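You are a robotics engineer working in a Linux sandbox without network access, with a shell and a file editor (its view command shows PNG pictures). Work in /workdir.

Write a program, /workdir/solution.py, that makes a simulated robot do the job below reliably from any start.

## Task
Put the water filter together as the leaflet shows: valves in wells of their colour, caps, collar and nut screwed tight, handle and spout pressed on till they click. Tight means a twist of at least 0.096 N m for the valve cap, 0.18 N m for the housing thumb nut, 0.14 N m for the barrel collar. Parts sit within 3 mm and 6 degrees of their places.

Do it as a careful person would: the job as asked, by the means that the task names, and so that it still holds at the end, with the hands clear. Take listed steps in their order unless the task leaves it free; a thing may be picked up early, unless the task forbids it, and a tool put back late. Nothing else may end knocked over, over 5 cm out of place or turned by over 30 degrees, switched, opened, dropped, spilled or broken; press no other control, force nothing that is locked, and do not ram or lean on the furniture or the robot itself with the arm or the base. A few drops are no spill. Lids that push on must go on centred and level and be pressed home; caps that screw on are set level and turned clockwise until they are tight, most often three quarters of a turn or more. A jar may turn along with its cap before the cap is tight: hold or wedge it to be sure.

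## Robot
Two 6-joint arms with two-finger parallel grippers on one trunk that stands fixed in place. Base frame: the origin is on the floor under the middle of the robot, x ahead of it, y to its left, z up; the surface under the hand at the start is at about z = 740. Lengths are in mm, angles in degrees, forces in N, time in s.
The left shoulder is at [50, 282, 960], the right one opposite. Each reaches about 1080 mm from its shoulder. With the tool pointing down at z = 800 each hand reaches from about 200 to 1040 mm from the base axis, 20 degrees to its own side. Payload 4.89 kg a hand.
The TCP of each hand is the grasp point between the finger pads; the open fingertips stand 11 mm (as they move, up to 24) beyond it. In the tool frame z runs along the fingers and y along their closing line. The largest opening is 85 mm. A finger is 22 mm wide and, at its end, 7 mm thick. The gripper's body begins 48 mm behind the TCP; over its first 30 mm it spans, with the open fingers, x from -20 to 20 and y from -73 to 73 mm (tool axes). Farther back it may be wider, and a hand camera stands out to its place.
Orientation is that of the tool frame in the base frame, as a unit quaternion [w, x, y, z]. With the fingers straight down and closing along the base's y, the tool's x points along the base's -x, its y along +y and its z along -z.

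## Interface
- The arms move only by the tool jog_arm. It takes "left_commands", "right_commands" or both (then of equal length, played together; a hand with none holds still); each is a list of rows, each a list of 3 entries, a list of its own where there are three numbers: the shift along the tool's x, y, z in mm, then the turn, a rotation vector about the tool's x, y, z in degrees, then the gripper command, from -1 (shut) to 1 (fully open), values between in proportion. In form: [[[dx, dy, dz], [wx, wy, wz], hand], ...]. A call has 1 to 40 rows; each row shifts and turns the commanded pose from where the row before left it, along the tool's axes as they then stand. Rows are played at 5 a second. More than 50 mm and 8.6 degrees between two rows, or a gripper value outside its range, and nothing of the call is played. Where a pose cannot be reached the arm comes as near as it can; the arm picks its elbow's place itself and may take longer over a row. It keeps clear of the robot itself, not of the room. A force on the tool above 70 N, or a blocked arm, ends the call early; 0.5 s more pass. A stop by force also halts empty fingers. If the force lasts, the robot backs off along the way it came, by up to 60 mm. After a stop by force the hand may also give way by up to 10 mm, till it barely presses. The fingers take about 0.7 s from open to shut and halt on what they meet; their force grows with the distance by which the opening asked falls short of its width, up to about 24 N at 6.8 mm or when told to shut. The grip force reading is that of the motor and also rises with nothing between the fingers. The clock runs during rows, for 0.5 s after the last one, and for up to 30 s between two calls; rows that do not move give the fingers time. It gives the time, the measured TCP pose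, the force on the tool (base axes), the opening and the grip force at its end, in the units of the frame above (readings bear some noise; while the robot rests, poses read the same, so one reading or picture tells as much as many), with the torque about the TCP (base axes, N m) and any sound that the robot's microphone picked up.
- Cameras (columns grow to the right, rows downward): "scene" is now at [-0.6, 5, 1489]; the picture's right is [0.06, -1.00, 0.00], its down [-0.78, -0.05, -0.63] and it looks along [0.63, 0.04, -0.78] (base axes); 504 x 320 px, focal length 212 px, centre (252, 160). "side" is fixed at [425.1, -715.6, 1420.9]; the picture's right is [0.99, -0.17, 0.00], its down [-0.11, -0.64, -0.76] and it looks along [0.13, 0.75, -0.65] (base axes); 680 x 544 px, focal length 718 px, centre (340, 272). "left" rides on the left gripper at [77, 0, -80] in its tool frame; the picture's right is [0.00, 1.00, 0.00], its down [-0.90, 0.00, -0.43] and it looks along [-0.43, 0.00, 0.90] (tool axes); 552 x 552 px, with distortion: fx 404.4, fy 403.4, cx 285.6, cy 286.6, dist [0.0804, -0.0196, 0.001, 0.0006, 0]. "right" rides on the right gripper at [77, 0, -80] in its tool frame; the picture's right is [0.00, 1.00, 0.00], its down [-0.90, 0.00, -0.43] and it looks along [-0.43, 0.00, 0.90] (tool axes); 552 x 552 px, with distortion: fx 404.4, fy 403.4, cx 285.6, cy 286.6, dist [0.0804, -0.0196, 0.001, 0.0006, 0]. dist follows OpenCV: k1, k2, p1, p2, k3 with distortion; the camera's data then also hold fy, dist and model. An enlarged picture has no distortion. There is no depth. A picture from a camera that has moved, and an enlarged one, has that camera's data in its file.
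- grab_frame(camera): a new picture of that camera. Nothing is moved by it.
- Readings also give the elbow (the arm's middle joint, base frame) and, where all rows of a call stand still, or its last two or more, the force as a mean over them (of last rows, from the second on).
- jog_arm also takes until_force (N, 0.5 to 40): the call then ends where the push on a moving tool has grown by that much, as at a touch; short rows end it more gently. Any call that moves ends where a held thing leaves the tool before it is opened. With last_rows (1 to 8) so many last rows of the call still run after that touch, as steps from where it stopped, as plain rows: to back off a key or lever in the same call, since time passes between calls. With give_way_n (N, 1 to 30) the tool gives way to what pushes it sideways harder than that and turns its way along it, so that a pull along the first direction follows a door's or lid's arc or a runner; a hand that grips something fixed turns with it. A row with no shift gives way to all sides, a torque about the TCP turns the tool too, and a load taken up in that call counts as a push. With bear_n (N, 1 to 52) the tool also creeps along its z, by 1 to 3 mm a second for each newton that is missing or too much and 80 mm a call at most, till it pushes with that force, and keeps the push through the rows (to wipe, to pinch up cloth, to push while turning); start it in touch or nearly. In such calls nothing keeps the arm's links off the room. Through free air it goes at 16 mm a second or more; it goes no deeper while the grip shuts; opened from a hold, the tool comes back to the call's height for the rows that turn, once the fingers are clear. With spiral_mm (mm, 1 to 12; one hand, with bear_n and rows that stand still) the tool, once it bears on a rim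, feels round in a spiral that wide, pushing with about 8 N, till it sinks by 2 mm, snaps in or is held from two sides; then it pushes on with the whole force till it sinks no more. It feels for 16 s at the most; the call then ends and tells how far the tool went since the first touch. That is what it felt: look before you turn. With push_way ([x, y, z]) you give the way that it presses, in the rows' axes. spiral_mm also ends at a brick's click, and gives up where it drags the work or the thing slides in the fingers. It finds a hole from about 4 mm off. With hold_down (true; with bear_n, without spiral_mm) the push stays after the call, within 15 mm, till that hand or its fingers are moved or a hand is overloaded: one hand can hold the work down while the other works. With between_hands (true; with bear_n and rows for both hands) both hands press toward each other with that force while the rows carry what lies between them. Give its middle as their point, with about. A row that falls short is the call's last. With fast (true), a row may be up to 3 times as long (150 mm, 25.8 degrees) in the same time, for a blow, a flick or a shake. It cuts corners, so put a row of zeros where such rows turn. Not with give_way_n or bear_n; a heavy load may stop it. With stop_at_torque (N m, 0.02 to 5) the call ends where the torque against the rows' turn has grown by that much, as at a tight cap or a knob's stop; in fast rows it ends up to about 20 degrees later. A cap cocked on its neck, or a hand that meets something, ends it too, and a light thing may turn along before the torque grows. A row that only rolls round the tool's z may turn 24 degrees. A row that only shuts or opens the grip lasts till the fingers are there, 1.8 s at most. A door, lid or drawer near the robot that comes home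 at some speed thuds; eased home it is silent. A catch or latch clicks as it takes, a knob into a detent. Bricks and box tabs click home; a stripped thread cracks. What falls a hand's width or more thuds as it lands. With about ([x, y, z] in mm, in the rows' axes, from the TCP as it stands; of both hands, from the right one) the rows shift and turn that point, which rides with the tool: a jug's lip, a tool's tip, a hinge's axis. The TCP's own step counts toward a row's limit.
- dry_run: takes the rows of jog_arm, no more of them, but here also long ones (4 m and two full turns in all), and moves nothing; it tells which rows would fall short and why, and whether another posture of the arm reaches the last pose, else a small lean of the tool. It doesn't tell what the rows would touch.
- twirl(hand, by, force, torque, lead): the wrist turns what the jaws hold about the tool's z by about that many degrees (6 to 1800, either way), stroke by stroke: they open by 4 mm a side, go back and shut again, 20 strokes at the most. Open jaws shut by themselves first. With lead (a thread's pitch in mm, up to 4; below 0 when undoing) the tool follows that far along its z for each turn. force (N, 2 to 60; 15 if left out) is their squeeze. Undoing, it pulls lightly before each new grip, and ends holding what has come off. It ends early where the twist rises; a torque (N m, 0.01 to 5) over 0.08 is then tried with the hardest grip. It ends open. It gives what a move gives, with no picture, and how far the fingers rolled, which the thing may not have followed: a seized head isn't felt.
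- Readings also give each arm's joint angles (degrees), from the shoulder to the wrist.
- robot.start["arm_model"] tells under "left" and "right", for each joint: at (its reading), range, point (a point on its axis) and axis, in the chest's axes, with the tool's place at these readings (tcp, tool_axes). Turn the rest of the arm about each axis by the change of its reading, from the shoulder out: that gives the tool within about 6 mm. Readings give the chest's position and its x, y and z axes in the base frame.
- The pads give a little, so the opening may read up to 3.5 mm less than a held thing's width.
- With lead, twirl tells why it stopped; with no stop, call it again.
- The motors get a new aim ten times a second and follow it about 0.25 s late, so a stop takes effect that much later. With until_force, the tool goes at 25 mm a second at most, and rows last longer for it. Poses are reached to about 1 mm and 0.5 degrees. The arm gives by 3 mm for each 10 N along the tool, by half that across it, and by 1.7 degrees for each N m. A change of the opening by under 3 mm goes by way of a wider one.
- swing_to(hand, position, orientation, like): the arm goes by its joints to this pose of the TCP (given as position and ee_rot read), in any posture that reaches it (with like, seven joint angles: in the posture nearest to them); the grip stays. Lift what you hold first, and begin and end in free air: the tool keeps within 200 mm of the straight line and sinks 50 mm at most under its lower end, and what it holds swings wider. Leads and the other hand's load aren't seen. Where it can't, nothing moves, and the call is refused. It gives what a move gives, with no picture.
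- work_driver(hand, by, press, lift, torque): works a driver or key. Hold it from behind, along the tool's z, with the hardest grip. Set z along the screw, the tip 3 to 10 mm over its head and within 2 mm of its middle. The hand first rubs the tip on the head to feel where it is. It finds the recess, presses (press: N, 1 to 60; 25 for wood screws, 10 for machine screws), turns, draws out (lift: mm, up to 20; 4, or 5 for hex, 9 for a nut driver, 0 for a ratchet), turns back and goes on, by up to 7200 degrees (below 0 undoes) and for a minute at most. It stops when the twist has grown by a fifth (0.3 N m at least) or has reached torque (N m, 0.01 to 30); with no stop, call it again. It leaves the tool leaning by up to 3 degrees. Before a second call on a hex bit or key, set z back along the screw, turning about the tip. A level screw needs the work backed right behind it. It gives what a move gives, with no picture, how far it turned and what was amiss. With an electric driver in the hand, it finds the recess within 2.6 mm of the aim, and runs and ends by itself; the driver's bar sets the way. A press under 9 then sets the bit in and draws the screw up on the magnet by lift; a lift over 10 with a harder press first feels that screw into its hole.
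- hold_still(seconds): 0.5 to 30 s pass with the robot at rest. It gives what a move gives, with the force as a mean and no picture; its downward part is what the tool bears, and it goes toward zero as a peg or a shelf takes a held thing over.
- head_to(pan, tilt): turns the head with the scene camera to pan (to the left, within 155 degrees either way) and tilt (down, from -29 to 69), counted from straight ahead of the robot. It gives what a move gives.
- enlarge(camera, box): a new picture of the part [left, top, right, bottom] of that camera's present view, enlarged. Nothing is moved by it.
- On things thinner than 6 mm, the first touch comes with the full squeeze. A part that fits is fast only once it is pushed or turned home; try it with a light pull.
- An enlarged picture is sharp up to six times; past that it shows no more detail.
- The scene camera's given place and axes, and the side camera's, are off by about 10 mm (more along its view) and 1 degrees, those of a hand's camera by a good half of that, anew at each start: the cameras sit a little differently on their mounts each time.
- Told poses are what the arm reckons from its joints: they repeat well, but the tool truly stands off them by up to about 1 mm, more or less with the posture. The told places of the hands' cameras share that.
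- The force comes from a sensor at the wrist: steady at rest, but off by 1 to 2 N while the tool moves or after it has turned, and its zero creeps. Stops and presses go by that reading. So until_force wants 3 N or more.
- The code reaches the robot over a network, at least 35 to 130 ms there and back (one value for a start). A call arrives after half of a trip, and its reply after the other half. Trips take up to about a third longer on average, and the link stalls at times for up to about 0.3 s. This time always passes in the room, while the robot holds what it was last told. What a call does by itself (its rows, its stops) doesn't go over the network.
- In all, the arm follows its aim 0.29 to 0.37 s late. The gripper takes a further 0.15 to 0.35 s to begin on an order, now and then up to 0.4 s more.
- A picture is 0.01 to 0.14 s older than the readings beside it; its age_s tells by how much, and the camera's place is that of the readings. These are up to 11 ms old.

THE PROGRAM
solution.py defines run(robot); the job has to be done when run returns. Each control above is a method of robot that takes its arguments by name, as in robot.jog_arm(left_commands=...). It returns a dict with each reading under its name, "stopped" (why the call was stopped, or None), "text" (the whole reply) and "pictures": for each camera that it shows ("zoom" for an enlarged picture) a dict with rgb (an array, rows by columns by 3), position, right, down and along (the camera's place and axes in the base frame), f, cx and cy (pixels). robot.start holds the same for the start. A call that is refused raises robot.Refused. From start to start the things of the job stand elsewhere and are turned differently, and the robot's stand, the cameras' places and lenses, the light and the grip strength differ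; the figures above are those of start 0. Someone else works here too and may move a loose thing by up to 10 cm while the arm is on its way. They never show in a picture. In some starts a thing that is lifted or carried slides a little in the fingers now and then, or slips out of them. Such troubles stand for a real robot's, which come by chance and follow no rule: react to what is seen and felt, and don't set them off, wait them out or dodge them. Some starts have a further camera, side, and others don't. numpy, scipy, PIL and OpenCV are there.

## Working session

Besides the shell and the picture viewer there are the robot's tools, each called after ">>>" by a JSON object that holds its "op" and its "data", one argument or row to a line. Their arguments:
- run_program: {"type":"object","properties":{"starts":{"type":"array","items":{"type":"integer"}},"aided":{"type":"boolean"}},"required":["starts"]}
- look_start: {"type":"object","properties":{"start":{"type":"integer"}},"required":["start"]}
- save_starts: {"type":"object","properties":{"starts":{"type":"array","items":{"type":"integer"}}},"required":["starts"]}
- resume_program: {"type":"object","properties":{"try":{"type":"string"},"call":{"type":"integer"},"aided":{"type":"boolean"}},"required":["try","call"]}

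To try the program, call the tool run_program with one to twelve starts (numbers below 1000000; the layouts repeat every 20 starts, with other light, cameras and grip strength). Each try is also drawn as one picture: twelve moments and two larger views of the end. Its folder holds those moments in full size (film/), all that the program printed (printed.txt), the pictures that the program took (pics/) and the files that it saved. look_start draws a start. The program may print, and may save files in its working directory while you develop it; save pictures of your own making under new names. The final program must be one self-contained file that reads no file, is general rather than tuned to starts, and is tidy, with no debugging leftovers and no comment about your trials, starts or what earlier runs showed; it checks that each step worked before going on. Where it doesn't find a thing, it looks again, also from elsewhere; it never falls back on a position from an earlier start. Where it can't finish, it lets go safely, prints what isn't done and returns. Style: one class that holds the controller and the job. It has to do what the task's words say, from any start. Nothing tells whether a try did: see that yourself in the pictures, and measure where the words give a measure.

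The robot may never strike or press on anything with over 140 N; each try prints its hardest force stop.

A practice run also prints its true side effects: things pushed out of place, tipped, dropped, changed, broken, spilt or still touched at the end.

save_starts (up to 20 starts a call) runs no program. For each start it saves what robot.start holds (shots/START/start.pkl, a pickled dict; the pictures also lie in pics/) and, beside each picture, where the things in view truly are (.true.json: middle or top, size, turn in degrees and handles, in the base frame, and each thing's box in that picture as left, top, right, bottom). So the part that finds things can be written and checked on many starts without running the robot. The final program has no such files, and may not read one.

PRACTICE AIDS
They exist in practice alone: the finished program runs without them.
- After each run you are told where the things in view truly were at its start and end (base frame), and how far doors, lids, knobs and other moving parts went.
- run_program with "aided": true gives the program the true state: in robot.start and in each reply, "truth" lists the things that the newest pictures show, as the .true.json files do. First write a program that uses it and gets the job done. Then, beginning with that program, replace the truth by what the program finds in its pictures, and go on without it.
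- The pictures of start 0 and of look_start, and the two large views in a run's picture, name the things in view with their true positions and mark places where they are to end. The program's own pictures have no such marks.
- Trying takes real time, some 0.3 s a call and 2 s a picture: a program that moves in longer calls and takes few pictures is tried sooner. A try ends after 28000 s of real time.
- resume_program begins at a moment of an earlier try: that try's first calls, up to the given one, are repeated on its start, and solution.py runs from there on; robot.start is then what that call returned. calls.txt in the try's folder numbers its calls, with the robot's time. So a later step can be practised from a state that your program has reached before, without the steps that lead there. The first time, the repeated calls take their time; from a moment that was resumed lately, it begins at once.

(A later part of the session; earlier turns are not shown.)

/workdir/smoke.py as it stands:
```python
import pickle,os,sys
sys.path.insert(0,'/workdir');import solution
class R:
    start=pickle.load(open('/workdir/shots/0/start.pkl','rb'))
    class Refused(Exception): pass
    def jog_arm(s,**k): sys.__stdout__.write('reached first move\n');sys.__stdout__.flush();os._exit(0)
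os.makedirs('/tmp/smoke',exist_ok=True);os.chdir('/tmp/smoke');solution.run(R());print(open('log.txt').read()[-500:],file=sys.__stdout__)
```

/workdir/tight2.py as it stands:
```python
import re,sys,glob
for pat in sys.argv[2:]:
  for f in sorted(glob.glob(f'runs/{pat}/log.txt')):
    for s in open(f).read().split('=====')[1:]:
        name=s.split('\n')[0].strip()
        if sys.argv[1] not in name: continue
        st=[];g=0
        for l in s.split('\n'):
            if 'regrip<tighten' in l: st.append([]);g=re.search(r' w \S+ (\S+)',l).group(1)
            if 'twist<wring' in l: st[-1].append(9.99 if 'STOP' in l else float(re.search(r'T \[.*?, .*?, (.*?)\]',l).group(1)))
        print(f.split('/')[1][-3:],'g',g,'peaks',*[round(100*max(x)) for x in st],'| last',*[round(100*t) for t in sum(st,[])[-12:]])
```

>>> {"op": "run_program", "data": {
  "starts": [280,282,284,285,287,288,289,290,291,294,297,299]
}}

```text
start 280: the program ran to its end; ended at 1133 s after 742 calls; force stops 0; side effects: none; picture: runs/048_start280/film.png
truly, at the start (base frame, mm): filter base middle [616.0, -50.0, 801.0], turned -89.0 degrees; red valve middle [523.0, 103.0, 751.0], turned -133.0 degrees; blue valve middle [749.0, -7.0, 751.0], turned -108.0 degrees; seal middle [507.0, -141.0, 760.0], turned -123.0 degrees; seal middle [469.0, -200.0, 760.0], turned -123.0 degrees; carbon core middle [743.0, -52.0, 775.0], turned 64.0 degrees; ceramic element middle [713.0, -148.0, 775.0], turned -143.0 degrees; filter housing middle [466.0, -294.0, 782.0], turned -79.0 degrees; piston middle [701.0, 170.0, 806.0], turned -65.0 degrees; valve cap middle [457.0, 319.0, 753.0], turned -60.0 degrees; valve cap middle [518.0, 15.0, 753.0], turned 80.0 degrees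; housing thumb nut middle [602.0, -247.0, 747.0], turned -63.0 degrees; barrel collar middle [569.0, 232.0, 748.0], turned -54.0 degrees; pump handle middle [426.0, 93.0, 756.0], turned -54.0 degrees; spout middle [636.0, -321.0, 771.0], turned -77.0 degrees; seal rest middle [488.0, -170.0, 753.0], turned -123.0 degrees
truly, at the end (base frame, mm): filter base middle [616.0, -51.0, 801.0], turned -89.0 degrees; red valve middle [614.0, 62.0, 777.0], turned -162.0 degrees; blue valve middle [616.0, -58.0, 777.0], turned -57.0 degrees; seal middle [616.0, -122.0, 768.0], turned 169.0 degrees; seal middle [617.0, -122.0, 843.0], turned 103.0 degrees; carbon core middle [616.0, -121.0, 806.0], turned -5.0 degrees; ceramic element middle [617.0, -122.0, 806.0], turned 140.0 degrees; filter housing middle [617.0, -122.0, 808.0], turned -164.0 degrees; piston middle [615.0, 2.0, 822.0], turned -105.0 degrees; valve cap middle [614.0, 62.0, 780.0], turned -109.0 degrees; valve cap middle [616.0, -58.0, 780.0], turned -178.0 degrees; housing thumb nut middle [617.0, -122.0, 857.0], turned 77.0 degrees; barrel collar middle [615.0, 2.0, 840.0], turned -93.0 degrees; pump handle middle [615.0, 2.0, 881.0], turned -74.0 degrees; spout middle [618.0, -198.0, 801.0], turned -89.0 degrees
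done 14 1133.0

start 282: the program ran to its end; ended at 1214 s after 770 calls; force stops 0; side effects: none; picture: runs/048_start282/film.png
truly, at the start (base frame, mm): filter base middle [604.0, -5.0, 801.0], turned -92.0 degrees; red valve middle [395.0, 415.0, 751.0], turned 118.0 degrees; blue valve middle [434.0, 261.0, 751.0], turned -3.0 degrees; seal middle [397.0, -51.0, 760.0], turned -70.0 degrees; seal middle [421.0, -117.0, 760.0], turned -70.0 degrees; carbon core middle [515.0, -259.0, 775.0], turned -14.0 degrees; ceramic element middle [508.0, -170.0, 775.0], turned -157.0 degrees; filter housing middle [380.0, -347.0, 782.0], turned -158.0 degrees; piston middle [702.0, 172.0, 806.0], turned -76.0 degrees; valve cap middle [490.0, 203.0, 753.0], turned 0.0 degrees; valve cap middle [596.0, 184.0, 753.0], turned 3.0 degrees; housing thumb nut middle [427.0, -207.0, 747.0], turned -172.0 degrees; barrel collar middle [415.0, 319.0, 748.0], turned 162.0 degrees; pump handle middle [639.0, 261.0, 756.0], turned 128.0 degrees; spout middle [417.0, -271.0, 771.0], turned 41.0 degrees; piston stand middle [702.0, 172.0, 752.0], turned -76.0 degrees
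truly, at the end (base frame, mm): filter base middle [604.0, -5.0, 801.0], turned -92.0 degrees; red valve middle [607.0, 108.0, 777.0], turned 46.0 degrees; blue valve middle [604.0, -12.0, 777.0], turned 174.0 degrees; seal middle [602.0, -76.0, 768.0], turned -88.0 degrees; seal middle [602.0, -76.0, 843.0], turned -75.0 degrees; carbon core middle [602.0, -76.0, 806.0], turned 34.0 degrees; ceramic element middle [602.0, -76.0, 806.0], turned -135.0 degrees; filter housing middle [602.0, -76.0, 808.0], turned -132.0 degrees; piston middle [606.0, 48.0, 822.0], turned -17.0 degrees; valve cap middle [604.0, -12.0, 780.0], turned 142.0 degrees; valve cap middle [608.0, 108.0, 780.0], turned -1.0 degrees; housing thumb nut middle [602.0, -76.0, 857.0], turned -152.0 degrees; barrel collar middle [606.0, 48.0, 840.0], turned -161.0 degrees; pump handle middle [606.0, 48.0, 881.0], turned 177.0 degrees; spout middle [599.0, -152.0, 801.0], turned -93.0 degrees
housing thumb nut: the housing thumb nut slipped out of the fingers
done 14 1214.0

start 284: the program ran to its end; ended at 1038 s after 646 calls; force stops 0; side effects: none; picture: runs/048_start284/film.png
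truly, at the start (base frame, mm): filter base middle [590.0, 94.0, 801.0], turned -83.0 degrees; red valve middle [325.0, 111.0, 751.0], turned 133.0 degrees; blue valve middle [431.0, 73.0, 751.0], turned 38.0 degrees; seal middle [384.0, -37.0, 760.0], turned -94.0 degrees; seal middle [379.0, -107.0, 760.0], turned -94.0 degrees; carbon core middle [560.0, -123.0, 775.0], turned -115.0 degrees; ceramic element middle [632.0, -154.0, 775.0], turned -144.0 degrees; filter housing middle [460.0, -140.0, 782.0], turned -90.0 degrees; piston middle [607.0, 348.0, 806.0], turned -126.0 degrees; valve cap middle [385.0, 259.0, 753.0], turned -139.0 degrees; valve cap middle [324.0, 172.0, 753.0], turned 40.0 degrees; housing thumb nut middle [497.0, 93.0, 747.0], turned 70.0 degrees; barrel collar middle [402.0, 418.0, 748.0], turned 92.0 degrees; pump handle middle [504.0, 474.0, 756.0], turned 30.0 degrees; spout middle [387.0, -234.0, 771.0], turned 49.0 degrees; piston stand middle [607.0, 348.0, 752.0], turned -126.0 degrees
truly, at the end (base frame, mm): filter base middle [590.0, 93.0, 801.0], turned -83.0 degrees; red valve middle [577.0, 206.0, 777.0], turned 109.0 degrees; blue valve middle [591.0, 86.0, 777.0], turned -155.0 degrees; seal middle [598.0, 23.0, 768.0], turned -80.0 degrees; carbon core middle [598.0, 23.0, 806.0], turned -179.0 degrees; ceramic element middle [598.0, 23.0, 806.0], turned 146.0 degrees; filter housing middle [598.0, 23.0, 808.0], turned -129.0 degrees; piston middle [583.0, 146.0, 822.0], turned -179.0 degrees; valve cap middle [577.0, 206.0, 780.0], turned 178.0 degrees; valve cap middle [591.0, 86.0, 780.0], turned -163.0 degrees; housing thumb nut middle [598.0, 23.0, 857.0], turned -57.0 degrees; barrel collar middle [584.0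, 146.0, 840.0], turned 27.0 degrees; pump handle middle [583.0, 146.0, 881.0], turned -84.0 degrees; spout middle [607.0, -53.0, 801.0], turned -83.0 degrees; piston stand middle [607.0, 348.0, 752.0], turned -126.0 degrees
done 14 1038.4

start 285: the program ran to its end; ended at 993 s after 519 calls; force stops 0; side effects: none; picture: runs/048_start285/film.png
truly, at the start (base frame, mm): filter base middle [444.0, 47.0, 801.0], turned -87.0 degrees; red valve middle [357.0, -200.0, 751.0], turned 3.0 degrees; blue valve middle [244.0, -2.0, 751.0], turned 39.0 degrees; seal middle [319.0, -28.0, 760.0], turned -90.0 degrees; seal middle [319.0, -98.0, 760.0], turned -90.0 degrees; carbon core middle [597.0, 66.0, 775.0], turned -124.0 degrees; ceramic element middle [568.0, -265.0, 775.0], turned -2.0 degrees; filter housing middle [543.0, 150.0, 782.0], turned 145.0 degrees; piston middle [524.0, 324.0, 806.0], turned -60.0 degrees; valve cap middle [606.0, 249.0, 753.0], turned -124.0 degrees; valve cap middle [272.0, 164.0, 753.0], turned 107.0 degrees; housing thumb nut middle [348.0, 189.0, 747.0], turned -72.0 degrees; barrel collar middle [423.0, 489.0, 748.0], turned -106.0 degrees; pump handle middle [313.0, 266.0, 756.0], turned 156.0 degrees; spout middle [413.0, 272.0, 771.0], turned 151.0 degrees; piston stand middle [524.0, 324.0, 752.0], turned -60.0 degrees
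truly, at the end (base frame, mm): filter base middle [443.0, 48.0, 801.0], turned -88.0 degrees; red valve middle [437.0, 160.0, 777.0], turned 7.0 degrees; blue valve middle [442.0, 41.0, 777.0], turned 122.0 degrees; seal middle [445.0, -23.0, 768.0], turned 178.0 degrees; seal middle [446.0, -23.0, 843.0], turned 174.0 degrees; carbon core middle [445.0, -23.0, 806.0], turned -152.0 degrees; ceramic element middle [445.0, -22.0, 806.0], turned -60.0 degrees; filter housing middle [446.0, -23.0, 808.0], turned 99.0 degrees; piston middle [440.0, 101.0, 822.0], turned -108.0 degrees; valve cap middle [438.0, 161.0, 780.0], turned -172.0 degrees; valve cap middle [443.0, 41.0, 780.0], turned -171.0 degrees; housing thumb nut middle [446.0, -23.0, 857.0], turned -175.0 degrees; barrel collar middle [440.0, 101.0, 840.0], turned 177.0 degrees; pump handle middle [440.0, 101.0, 881.0], turned 88.0 degrees; spout middle [449.0, -100.0, 801.0], turned -88.0 degrees; piston stand middle [524.0, 324.0, 752.0], turned -60.0 degrees
done 14 993.0

start 287: the program ran to its end; ended at 1136 s after 695 calls; force stops 0; side effects: none; picture: runs/048_start287/film.png
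truly, at the start (base frame, mm): filter base middle [431.0, 70.0, 801.0], turned -91.0 degrees; blue valve middle [467.0, 352.0, 751.0], turned -151.0 degrees; seal middle [329.0, -46.0, 760.0], turned -85.0 degrees; seal middle [336.0, -115.0, 760.0], turned -85.0 degrees; carbon core middle [503.0, 195.0, 775.0], turned -23.0 degrees; ceramic element middle [498.0, -166.0, 775.0], turned 161.0 degrees; filter housing middle [578.0, -2.0, 782.0], turned 13.0 degrees; piston middle [505.0, 275.0, 806.0], turned -96.0 degrees; valve cap middle [364.0, 382.0, 753.0], turned -10.0 degrees; valve cap middle [408.0, 269.0, 753.0], turned -110.0 degrees; housing thumb nut middle [250.0, -182.0, 747.0], turned -68.0 degrees; barrel collar middle [315.0, 296.0, 748.0], turned -81.0 degrees; pump handle middle [605.0, 310.0, 756.0], turned 98.0 degrees; spout middle [328.0, 139.0, 771.0], turned 110.0 degrees; leaflet middle [728.0, 2.0, 873.0], turned -89.0 degrees; piston stand middle [505.0, 275.0, 752.0], turned -96.0 degrees
truly, at the end (base frame, mm): filter base middle [431.0, 70.0, 801.0], turned -91.0 degrees; blue valve middle [431.0, 63.0, 777.0], turned -3.0 degrees; seal middle [429.0, -1.0, 768.0], turned 12.0 degrees; seal middle [430.0, -1.0, 843.0], turned -101.0 degrees; carbon core middle [430.0, -1.0, 806.0], turned 68.0 degrees; ceramic element middle [430.0, -2.0, 806.0], turned -174.0 degrees; filter housing middle [430.0, -2.0, 808.0], turned -4.0 degrees; piston middle [433.0, 122.0, 822.0], turned -47.0 degrees; valve cap middle [431.0, 63.0, 780.0], turned 98.0 degrees; valve cap middle [434.0, 183.0, 780.0], turned -141.0 degrees; housing thumb nut middle [430.0, -1.0, 857.0], turned -150.0 degrees; barrel collar middle [432.0, 123.0, 840.0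], turned -52.0 degrees; pump handle middle [433.0, 122.0, 881.0], turned 128.0 degrees; spout middle [428.0, -78.0, 801.0], turned -91.0 degrees; piston stand middle [505.0, 275.0, 752.0], turned -96.0 degrees
barrel collar: the barrel collar is no longer where it was
done 14 1135.6

start 288: the program ran to its end; ended at 1102 s after 671 calls; force stops 0; side effects: none; picture: runs/048_start288/film.png
truly, at the start (base frame, mm): filter base middle [658.0, 64.0, 801.0], turned -97.0 degrees; red valve middle [811.0, 349.0, 751.0], turned -58.0 degrees; blue valve middle [844.0, 296.0, 751.0], turned 11.0 degrees; seal middle [541.0, -39.0, 760.0], turned -90.0 degrees; seal middle [541.0, -109.0, 760.0], turned -90.0 degrees; carbon core middle [661.0, -131.0, 775.0], turned 98.0 degrees; ceramic element middle [527.0, -266.0, 775.0], turned 169.0 degrees; filter housing middle [716.0, -286.0, 782.0], turned -175.0 degrees; piston middle [644.0, 292.0, 806.0], turned -82.0 degrees; valve cap middle [442.0, 248.0, 753.0], turned -22.0 degrees; valve cap middle [482.0, 132.0, 753.0], turned -167.0 degrees; housing thumb nut middle [748.0, -58.0, 747.0], turned 84.0 degrees; barrel collar middle [567.0, 397.0, 748.0], turned -10.0 degrees; pump handle middle [501.0, 308.0, 756.0], turned 179.0 degrees; spout middle [762.0, 213.0, 771.0], turned 172.0 degrees; seal rest middle [541.0, -74.0, 753.0], turned -90.0 degrees
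truly, at the end (base frame, mm): filter base middle [657.0, 64.0, 801.0], turned -97.0 degrees; red valve middle [671.0, 176.0, 777.0], turned -115.0 degrees; blue valve middle [656.0, 57.0, 777.0], turned 155.0 degrees; seal middle [649.0, -7.0, 843.0], turned -112.0 degrees; seal middle [649.0, -6.0, 768.0], turned -91.0 degrees; carbon core middle [649.0, -6.0, 806.0], turned 130.0 degrees; ceramic element middle [649.0, -6.0, 806.0], turned -166.0 degrees; filter housing middle [649.0, -6.0, 808.0], turned -168.0 degrees; piston middle [664.0, 116.0, 822.0], turned -39.0 degrees; valve cap middle [670.0, 176.0, 780.0], turned -69.0 degrees; valve cap middle [656.0, 57.0, 780.0], turned -23.0 degrees; housing thumb nut middle [649.0, -6.0, 857.0], turned 11.0 degrees; barrel collar middle [663.0, 117.0, 840.0], turned 24.0 degrees; pump handle middle [664.0, 116.0, 881.0], turned -138.0 degrees; spout middle [640.0, -83.0, 801.0], turned -96.0 degrees
done 14 1102.4

start 289: the program ran to its end; ended at 1124 s after 651 calls; force stops 0; side effects: none; picture: runs/048_start289/film.png
truly, at the start (base frame, mm): filter base middle [514.0, -44.0, 801.0], turned -92.0 degrees; red valve middle [415.0, 92.0, 751.0], turned -47.0 degrees; blue valve middle [633.0, -251.0, 751.0], turned -159.0 degrees; seal middle [356.0, -160.0, 760.0], turned -67.0 degrees; seal middle [383.0, -224.0, 760.0], turned -67.0 degrees; carbon core middle [438.0, -90.0, 775.0], turned -26.0 degrees; ceramic element middle [629.0, -175.0, 775.0], turned -157.0 degrees; filter housing middle [653.0, 5.0, 782.0], turned 163.0 degrees; piston middle [448.0, 224.0, 806.0], turned -92.0 degrees; valve cap middle [363.0, 47.0, 753.0], turned 17.0 degrees; valve cap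 middle [432.0, 142.0, 753.0], turned 105.0 degrees; housing thumb nut middle [478.0, -298.0, 747.0], turned 165.0 degrees; barrel collar middle [364.0, 298.0, 748.0], turned 176.0 degrees; pump handle middle [619.0, -83.0, 756.0], turned -169.0 degrees; spout middle [353.0, 118.0, 771.0], turned 180.0 degrees; piston stand middle [448.0, 224.0, 752.0], turned -92.0 degrees
truly, at the end (base frame, mm): filter base middle [514.0, -45.0, 801.0], turned -92.0 degrees; red valve middle [518.0, 68.0, 777.0], turned -39.0 degrees; blue valve middle [514.0, -52.0, 777.0], turned -92.0 degrees; seal middle [511.0, -116.0, 843.0], turned -77.0 degrees; seal middle [511.0, -116.0, 768.0], turned 9.0 degrees; carbon core middle [511.0, -116.0, 806.0], turned -9.0 degrees; ceramic element middle [511.0, -116.0, 806.0], turned -139.0 degrees; filter housing middle [510.0, -116.0, 808.0], turned -167.0 degrees; piston middle [516.0, 8.0, 822.0], turned -35.0 degrees; valve cap middle [514.0, -52.0, 780.0], turned 84.0 degrees; valve cap middle [519.0, 68.0, 780.0], turned 13.0 degrees; housing thumb nut middle [511.0, -116.0, 857.0], turned 112.0 degrees; barrel collar middle [516.0, 8.0, 840.0], turned -136.0 degrees; pump handle middle [516.0, 8.0, 881.0], turned 178.0 degrees; spout middle [508.0, -192.0, 801.0], turned -93.0 degrees; piston stand middle [448.0, 224.0, 752.0], turned -92.0 degrees
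done 14 1123.8

start 290: the program ran to its end; ended at 1252 s after 737 calls; force stops 0; side effects: none; picture: runs/048_start290/film.png
truly, at the start (base frame, mm): filter base middle [530.0, 95.0, 801.0], turned -75.0 degrees; red valve middle [393.0, 73.0, 751.0], turned 22.0 degrees; blue valve middle [246.0, -28.0, 751.0], turned 147.0 degrees; seal middle [308.0, 21.0, 760.0], turned -79.0 degrees; seal middle [321.0, -48.0, 760.0], turned -79.0 degrees; carbon core middle [322.0, -145.0, 775.0], turned 165.0 degrees; ceramic element middle [393.0, -246.0, 775.0], turned 169.0 degrees; filter housing middle [621.0, -146.0, 782.0], turned -90.0 degrees; piston middle [390.0, 288.0, 806.0], turned -92.0 degrees; valve cap middle [321.0, 506.0, 753.0], turned 50.0 degrees; valve cap middle [264.0, 322.0, 753.0], turned 16.0 degrees; housing thumb nut middle [529.0, -250.0, 747.0], turned 69.0 degrees; barrel collar middle [537.0, 427.0, 748.0], turned 52.0 degrees; pump handle middle [554.0, 301.0, 756.0], turned -110.0 degrees; spout middle [402.0, -124.0, 771.0], turned 135.0 degrees; leaflet middle [775.0, 48.0, 873.0], turned -86.0 degrees
truly, at the end (base frame, mm): filter base middle [528.0, 94.0, 801.0], turned -75.0 degrees; red valve middle [499.0, 204.0, 777.0], turned -12.0 degrees; blue valve middle [531.0, 88.0, 777.0], turned -148.0 degrees; seal middle [547.0, 25.0, 768.0], turned -76.0 degrees; seal middle [547.0, 25.0, 843.0], turned -102.0 degrees; carbon core middle [547.0, 26.0, 806.0], turned -177.0 degrees; ceramic element middle [548.0, 26.0, 806.0], turned 104.0 degrees; filter housing middle [547.0, 26.0, 808.0], turned -173.0 degrees; piston middle [514.0, 146.0, 822.0], turned -127.0 degrees; valve cap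 middle [530.0, 87.0, 780.0], turned 15.0 degrees; valve cap middle [499.0, 203.0, 780.0], turned -40.0 degrees; housing thumb nut middle [547.0, 26.0, 857.0], turned -63.0 degrees; barrel collar middle [515.0, 145.0, 840.0], turned -3.0 degrees; pump handle middle [514.0, 146.0, 881.0], turned -145.0 degrees; spout middle [567.0, -48.0, 801.0], turned -75.0 degrees; piston stand middle [390.0, 288.0, 752.0], turned -92.0 degrees
red valve: the red valve is no longer where it was
done 14 1252.0

start 291: the program ran to its end; ended at 1040 s after 643 calls; force stops 0; side effects: none; picture: runs/048_start291/film.png
truly, at the start (base frame, mm): filter base middle [702.0, 62.0, 801.0], turned 120.0 degrees; red valve middle [740.0, 397.0, 751.0], turned 154.0 degrees; blue valve middle [691.0, -126.0, 751.0], turned -162.0 degrees; seal middle [525.0, -79.0, 760.0], turned -109.0 degrees; seal middle [502.0, -145.0, 760.0], turned -109.0 degrees; carbon core middle [777.0, -264.0, 775.0], turned 0.0 degrees; ceramic element middle [675.0, -323.0, 775.0], turned 7.0 degrees; filter housing middle [651.0, -204.0, 782.0], turned 18.0 degrees; piston middle [656.0, 290.0, 806.0], turned -81.0 degrees; valve cap middle [535.0, 139.0, 753.0], turned 97.0 degrees; valve cap middle [501.0, 208.0, 753.0], turned 60.0 degrees; housing thumb nut middle [728.0, -220.0, 747.0], turned -26.0 degrees; barrel collar middle [743.0, 285.0, 748.0], turned -6.0 degrees; pump handle middle [460.0, 143.0, 756.0], turned 29.0 degrees; spout middle [560.0, 351.0, 771.0], turned 57.0 degrees; piston stand middle [656.0, 290.0, 752.0], turned -81.0 degrees
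truly, at the end (base frame, mm): filter base middle [701.0, 61.0, 801.0], turned 120.0 degrees; red valve middle [757.0, -37.0, 777.0], turned -97.0 degrees; blue valve middle [698.0, 67.0, 777.0], turned 147.0 degrees; seal middle [666.0, 122.0, 768.0], turned -51.0 degrees; seal middle [666.0, 123.0, 843.0], turned -124.0 degrees; carbon core middle [666.0, 123.0, 806.0], turned -21.0 degrees; ceramic element middle [666.0, 123.0, 806.0], turned -31.0 degrees; filter housing middle [667.0, 123.0, 808.0], turned -46.0 degrees; piston middle [727.0, 15.0, 822.0], turned -102.0 degrees; valve cap middle [698.0, 67.0, 780.0], turned 96.0 degrees; valve cap middle [757.0, -37.0, 780.0], turned 179.0 degrees; housing thumb nut middle [666.0, 123.0, 857.0], turned -175.0 degrees; barrel collar middle [727.0, 15.0, 840.0], turned -26.0 degrees; pump handle middle [727.0, 15.0, 881.0], turned 29.0 degrees; spout middle [629.0, 190.0, 801.0], turned 119.0 degrees
done 14 1040.3

start 294: the program ran to its end; ended at 1080 s after 668 calls; force stops 0; side effects: none; picture: runs/048_start294/film.png
truly, at the start (base frame, mm): filter base middle [521.0, -88.0, 801.0], turned 115.0 degrees; red valve middle [434.0, 218.0, 751.0], turned 87.0 degrees; blue valve middle [354.0, 151.0, 751.0], turned 55.0 degrees; seal middle [375.0, -184.0, 760.0], turned -95.0 degrees; seal middle [369.0, -254.0, 760.0], turned -95.0 degrees; carbon core middle [311.0, -92.0, 775.0], turned 168.0 degrees; ceramic element middle [549.0, -321.0, 775.0], turned 175.0 degrees; filter housing middle [462.0, -355.0, 782.0], turned -69.0 degrees; piston middle [561.0, 150.0, 806.0], turned -113.0 degrees; valve cap middle [511.0, 350.0, 753.0], turned -25.0 degrees; valve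 cap middle [677.0, 116.0, 753.0], turned -118.0 degrees; housing thumb nut middle [390.0, -366.0, 747.0], turned 11.0 degrees; barrel collar middle [627.0, 249.0, 748.0], turned 24.0 degrees; pump handle middle [466.0, 131.0, 756.0], turned 71.0 degrees; spout middle [306.0, 181.0, 771.0], turned -74.0 degrees; piston stand middle [561.0, 150.0, 752.0], turned -113.0 degrees
truly, at the end (base frame, mm): filter base middle [520.0, -88.0, 801.0], turned 114.0 degrees; red valve middle [567.0, -191.0, 777.0], turned -168.0 degrees; blue valve middle [518.0, -81.0, 777.0], turned 38.0 degrees; seal middle [492.0, -23.0, 768.0], turned -170.0 degrees; seal middle [491.0, -23.0, 843.0], turned -164.0 degrees; carbon core middle [491.0, -23.0, 806.0], turned 112.0 degrees; ceramic element middle [491.0, -22.0, 806.0], turned 132.0 degrees; filter housing middle [491.0, -23.0, 808.0], turned -117.0 degrees; piston middle [542.0, -136.0, 822.0], turned -129.0 degrees; valve cap middle [518.0, -81.0, 780.0], turned -61.0 degrees; valve cap middle [567.0, -191.0, 780.0], turned 46.0 degrees; housing thumb nut middle [491.0, -23.0, 857.0], turned -102.0 degrees; barrel collar middle [542.0, -136.0, 840.0], turned -1.0 degrees; pump handle middle [542.0, -136.0, 881.0], turned 6.0 degrees; spout middle [459.0, 47.0, 801.0], turned 115.0 degrees; seal rest middle [372.0, -219.0, 753.0], turned -95.0 degrees
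done 14 1079.7

start 297: the program ran to its end; ended at 1292 s after 806 calls; force stops 0; side effects: none; picture: runs/048_start297/film.png
truly, at the start (base frame, mm): filter base middle [585.0, -8.0, 801.0], turned -92.0 degrees; red valve middle [699.0, 345.0, 751.0], turned 163.0 degrees; blue valve middle [442.0, 79.0, 751.0], turned -108.0 degrees; seal middle [486.0, -142.0, 760.0], turned -88.0 degrees; seal middle [489.0, -212.0, 760.0], turned -88.0 degrees; carbon core middle [405.0, -257.0, 775.0], turned 95.0 degrees; ceramic element middle [675.0, -27.0, 775.0], turned 91.0 degrees; filter housing middle [609.0, -226.0, 782.0], turned 44.0 degrees; piston middle [759.0, 205.0, 806.0], turned -87.0 degrees; valve cap middle [629.0, 299.0, 753.0], turned -55.0 degrees; valve cap middle [674.0, 166.0, 753.0], turned 98.0 degrees; housing thumb nut middle [626.0, -312.0, 747.0], turned 14.0 degrees; barrel collar middle [552.0, 234.0, 748.0], turned -155.0 degrees; pump handle middle [465.0, 167.0, 756.0], turned -70.0 degrees; spout middle [725.0, -201.0, 771.0], turned 132.0 degrees; seal rest middle [487.0, -177.0, 753.0], turned -88.0 degrees
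truly, at the end (base frame, mm): filter base middle [585.0, -6.0, 801.0], turned -93.0 degrees; red valve middle [590.0, 108.0, 777.0], turned 99.0 degrees; blue valve middle [585.0, -12.0, 777.0], turned -21.0 degrees; seal middle [582.0, -77.0, 843.0], turned -92.0 degrees; seal middle [582.0, -77.0, 768.0], turned -86.0 degrees; carbon core middle [582.0, -77.0, 806.0], turned 142.0 degrees; ceramic element middle [582.0, -77.0, 806.0], turned 102.0 degrees; filter housing middle [582.0, -77.0, 808.0], turned 47.0 degrees; piston middle [587.0, 47.0, 822.0], turned -30.0 degrees; valve cap middle [590.0, 107.0, 780.0], turned -103.0 degrees; valve cap middle [585.0, -13.0, 780.0], turned -126.0 degrees; housing thumb nut middle [582.0, -77.0, 857.0], turned -19.0 degrees; barrel collar middle [588.0, 47.0, 840.0], turned -97.0 degrees; pump handle middle [587.0, 47.0, 881.0], turned -2.0 degrees; spout middle [579.0, -153.0, 801.0], turned -92.0 degrees
done 14 1292.0

start 299: the program ran to its end; ended at 1177 s after 728 calls; force stops 0; side effects: none; picture: runs/048_start299/film.png
truly, at the start (base frame, mm): filter base middle [560.0, -37.0, 801.0], turned 79.0 degrees; red valve middle [261.0, 308.0, 751.0], turned -59.0 degrees; blue valve middle [313.0, -80.0, 751.0], turned 20.0 degrees; seal middle [404.0, -140.0, 760.0], turned -95.0 degrees; seal middle [397.0, -210.0, 760.0], turned -95.0 degrees; carbon core middle [512.0, -349.0, 775.0], turned -107.0 degrees; ceramic element middle [441.0, -419.0, 775.0], turned 85.0 degrees; filter housing middle [428.0, 31.0, 782.0], turned 90.0 degrees; piston middle [566.0, 172.0, 806.0], turned -99.0 degrees; valve cap middle [509.0, 310.0, 753.0], turned -64.0 degrees; valve cap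 middle [369.0, 354.0, 753.0], turned 67.0 degrees; housing thumb nut middle [257.0, -239.0, 747.0], turned -151.0 degrees; barrel collar middle [427.0, 224.0, 748.0], turned -152.0 degrees; pump handle middle [338.0, 96.0, 756.0], turned 166.0 degrees; spout middle [279.0, 198.0, 771.0], turned -11.0 degrees; piston stand middle [566.0, 172.0, 752.0], turned -99.0 degrees
truly, at the end (base frame, mm): filter base middle [560.0, -37.0, 801.0], turned 79.0 degrees; red valve middle [538.0, -148.0, 777.0], turned 26.0 degrees; blue valve middle [561.0, -29.0, 777.0], turned -71.0 degrees; seal middle [573.0, 33.0, 768.0], turned 5.0 degrees; seal middle [574.0, 33.0, 843.0], turned -99.0 degrees; carbon core middle [573.0, 33.0, 806.0], turned -59.0 degrees; ceramic element middle [574.0, 33.0, 806.0], turned 127.0 degrees; filter housing middle [574.0, 33.0, 808.0], turned 127.0 degrees; piston middle [550.0, -89.0, 822.0], turned -45.0 degrees; valve cap middle [561.0, -30.0, 780.0], turned -125.0 degrees; valve cap middle [538.0, -148.0, 780.0], turned 176.0 degrees; housing thumb nut middle [573.0, 33.0, 857.0], turned 144.0 degrees; barrel collar middle [550.0, -89.0, 840.0], turned -104.0 degrees; pump handle middle [550.0, -89.0, 881.0], turned 161.0 degrees; spout middle [588.0, 108.0, 801.0], turned 79.0 degrees
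done 14 1177.0
```

```bash
cd /workdir && ls && for k in cap collar nut; do echo == $k; python tight2.py $k '048_*' | cut -c1-200 | head -40; done
```

```text
ba.py
brief.py
build.sh
cmpmodel.py
col.py
crop.py
det.py
dev.py
ed.py
gm.py
lib0.py
main.py
mech.py
mechlib.py
mkres.py
mont.py
nd2.py
nutdepth.py
nutturn.py
off.py
pf.py
pics
q.py
runs
sec.sh
sf2.py
shapefit.py
shots
smoke.py
solution.py
src
st.sh
start0
stats.py
story.sh
tight.py
tight2.py
v
x5.npy
x5b.npy
z_dev.py
z_exp.py
z_exp2.py
z_exp3.py
z_ids.py
z_nut.py
z_nut2.py
z_res.py
== cap
280 g 24.8 peaks 32 | last 14 16 15 17 17 18 18 18 18 19 18 32
280 g 24.7 peaks 28 | last 19 18 15 18 16 21 20 20 16 12 14 28
282 g 27.6 peaks 36 | last 16 14 18 18 16 18 19 19 17 19 18 36
282 g 27.9 peaks 29 | last 16 15 16 17 17 18 16 17 17 18 19 29
284 g 40.5 peaks 36 | last 15 18 15 17 15 19 16 12 15 11 14 36
284 g 41.1 peaks 56 | last 14 15 16 18 17 19 17 18 18 18 18 56
285 g 45.1 peaks 34 | last 13 16 16 18 19 17 17 18 18 18 18 34
285 g 44.6 peaks 33 | last 15 15 17 15 16 17 21 17 19 17 17 33
287 g 36.9 peaks 32 | last 15 17 17 18 16 18 19 20 16 16 19 32
287 g 36.5 peaks 34 | last 15 15 16 18 17 18 19 17 19 19 16 34
288 g 30.9 peaks 37 | last 17 17 17 16 19 14 17 19 14 16 17 37
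288 g 30.9 peaks 42 | last 15 16 17 18 18 18 17 18 19 18 25 42
289 g 33.3 peaks 51 | last 16 17 15 18 16 17 17 18 18 17 19 51
289 g 34.0 peaks 57 | last 15 17 17 17 18 18 18 18 19 17 18 57
290 g 33.0 peaks 27 | last 14 15 16 16 17 18 19 19 18 17 17 27
290 g 32.4 peaks 27 | last 14 14 10 7 17 18 15 16 19 14 18 27
291 g 38.6 peaks 43 | last 14 15 17 18 18 17 18 19 19 17 18 43
291 g 38.7 peaks 54 | last 14 14 15 17 19 15 14 16 17 18 16 54
294 g 36.1 peaks 38 | last 15 15 16 16 18 19 20 16 17 18 20 38
294 g 35.6 peaks 47 | last 13 15 16 17 18 19 19 17 18 18 20 47
297 g 21.0 peaks 26 | last 13 15 16 17 15 18 17 19 18 18 16 26
297 g 21.0 peaks 33 | last 17 12 13 16 18 20 12 19 17 13 5 33
299 g 29.6 peaks 26 | last 16 17 17 17 17 19 18 18 19 18 21 26
299 g 29.4 peaks 28 | last 16 16 18 17 21 18 17 17 22 16 18 28
== collar
280 g 24.7 peaks 45 | last 21 21 22 24 23 23 25 26 23 26 24 45
282 g 27.4 peaks 54 | last 17 22 21 23 21 24 24 23 24 22 25 54
284 g 40.3 peaks 82 | last 20 25 21 25 23 24 23 26 24 24 26 82
285 g 44.1 peaks 64 | last 21 22 23 24 24 27 23 25 24 26 26 64
287 g 36.3 peaks 52 | last 18 22 24 23 27 26 25 26 23 24 26 52
288 g 30.1 peaks 55 | last 21 21 22 23 26 25 24 25 24 25 24 55
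289 g 33.6 peaks 46 | last 18 22 22 23 25 26 24 25 26 26 25 46
290 g 32.2 peaks 41 | last 23 22 24 24 25 26 24 24 26 20 30 41
291 g 38.2 peaks 66 | last 19 19 19 24 22 20 24 24 25 23 21 66
294 g 34.9 peaks 67 | last 21 22 22 25 25 25 23 25 24 20 25 67
297 g 20.9 peaks 57 | last 21 21 23 24 25 23 25 27 23 26 32 57
299 g 29.6 peaks 72 | last 21 23 24 24 25 25 25 25 26 25 33 72
== nut
280 g 24.9 peaks 16 27 36 34 40 38 38 40 38 38 37 36 | last 35 36 35 30 28 26 25 19 19 17 10 6
282 g 27.8 peaks 14 32 35 39 32 36 35 37 34 38 35 35 37 | last 24 18 13 7 8 23 37 35 29 27 27 20
284 g 40.4 peaks 18 46 56 59 57 60 60 | last 5 31 39 50 60 51 50 46 42 40 32 32
285 g 45.1 peaks 18 51 65 | last 29 28 24 20 16 25 36 42 43 59 55 65
287 g 37.4 peaks 16 40 50 54 53 52 51 57 | last 32 41 49 46 40 43 41 35 31 27 25 19
288 g 30.3 peaks 18 40 42 44 42 46 45 44 46 | last 34 41 44 40 36 36 31 28 26 21 20 14
289 g 33.7 peaks 18 34 47 47 49 51 53 55 | last 47 43 43 40 34 32 29 21 22 18 4 18
290 g 32.8 peaks 18 33 44 45 47 44 48 47 48 | last 41 40 37 32 30 27 23 19 17 4 25 35
291 g 38.6 peaks 14 37 52 55 64 58 60 | last 38 46 60 51 44 42 39 38 36 32 25 23
294 g 36.1 peaks 18 43 45 45 47 53 51 50 | last 20 16 7 33 43 49 48 43 40 36 31 30
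297 g 20.8 peaks 9 22 27 24 26 28 28 28 27 27 28 28 26 28 30 31 28 29 | last 7 27 29 21 21 19 17 12 11 1 9 29
299 g 30.3 peaks 17 33 38 40 40 41 40 42 41 39 41 | last 22 20 17 8 12 30 41 39 33 32 29 27
```

```bash
cd /workdir && cat tight2.py && cat build.sh && wc -l src/*.py && diff -r src /tmp/src_048 && echo same
```

```text
import re,sys,glob
for pat in sys.argv[2:]:
  for f in sorted(glob.glob(f'runs/{pat}/log.txt')):
    for s in open(f).read().split('=====')[1:]:
        name=s.split('\n')[0].strip()
        if sys.argv[1] not in name: continue
        st=[];g=0
        for l in s.split('\n'):
            if 'regrip<tighten' in l: st.append([]);g=re.search(r' w \S+ (\S+)',l).group(1)
            if 'twist<wring' in l: st[-1].append(9.99 if 'STOP' in l else float(re.search(r'T \[.*?, .*?, (.*?)\]',l).group(1)))
        print(f.split('/')[1][-3:],'g',g,'peaks',*[round(100*max(x)) for x in st],'| last',*[round(100*t) for t in sum(st,[])[-12:]])
#!/bin/sh
# build.sh [extra files]: solution.py = src/*.py + extras
cd /workdir && cat src/*.py "$@" > solution.py && python smoke.py
   86 src/a_geom.py
  159 src/b_parts.py
  221 src/c_edges.py
  202 src/c_hand.py
  218 src/d_find.py
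  756 src/e_job.py
 1642 total
same
```

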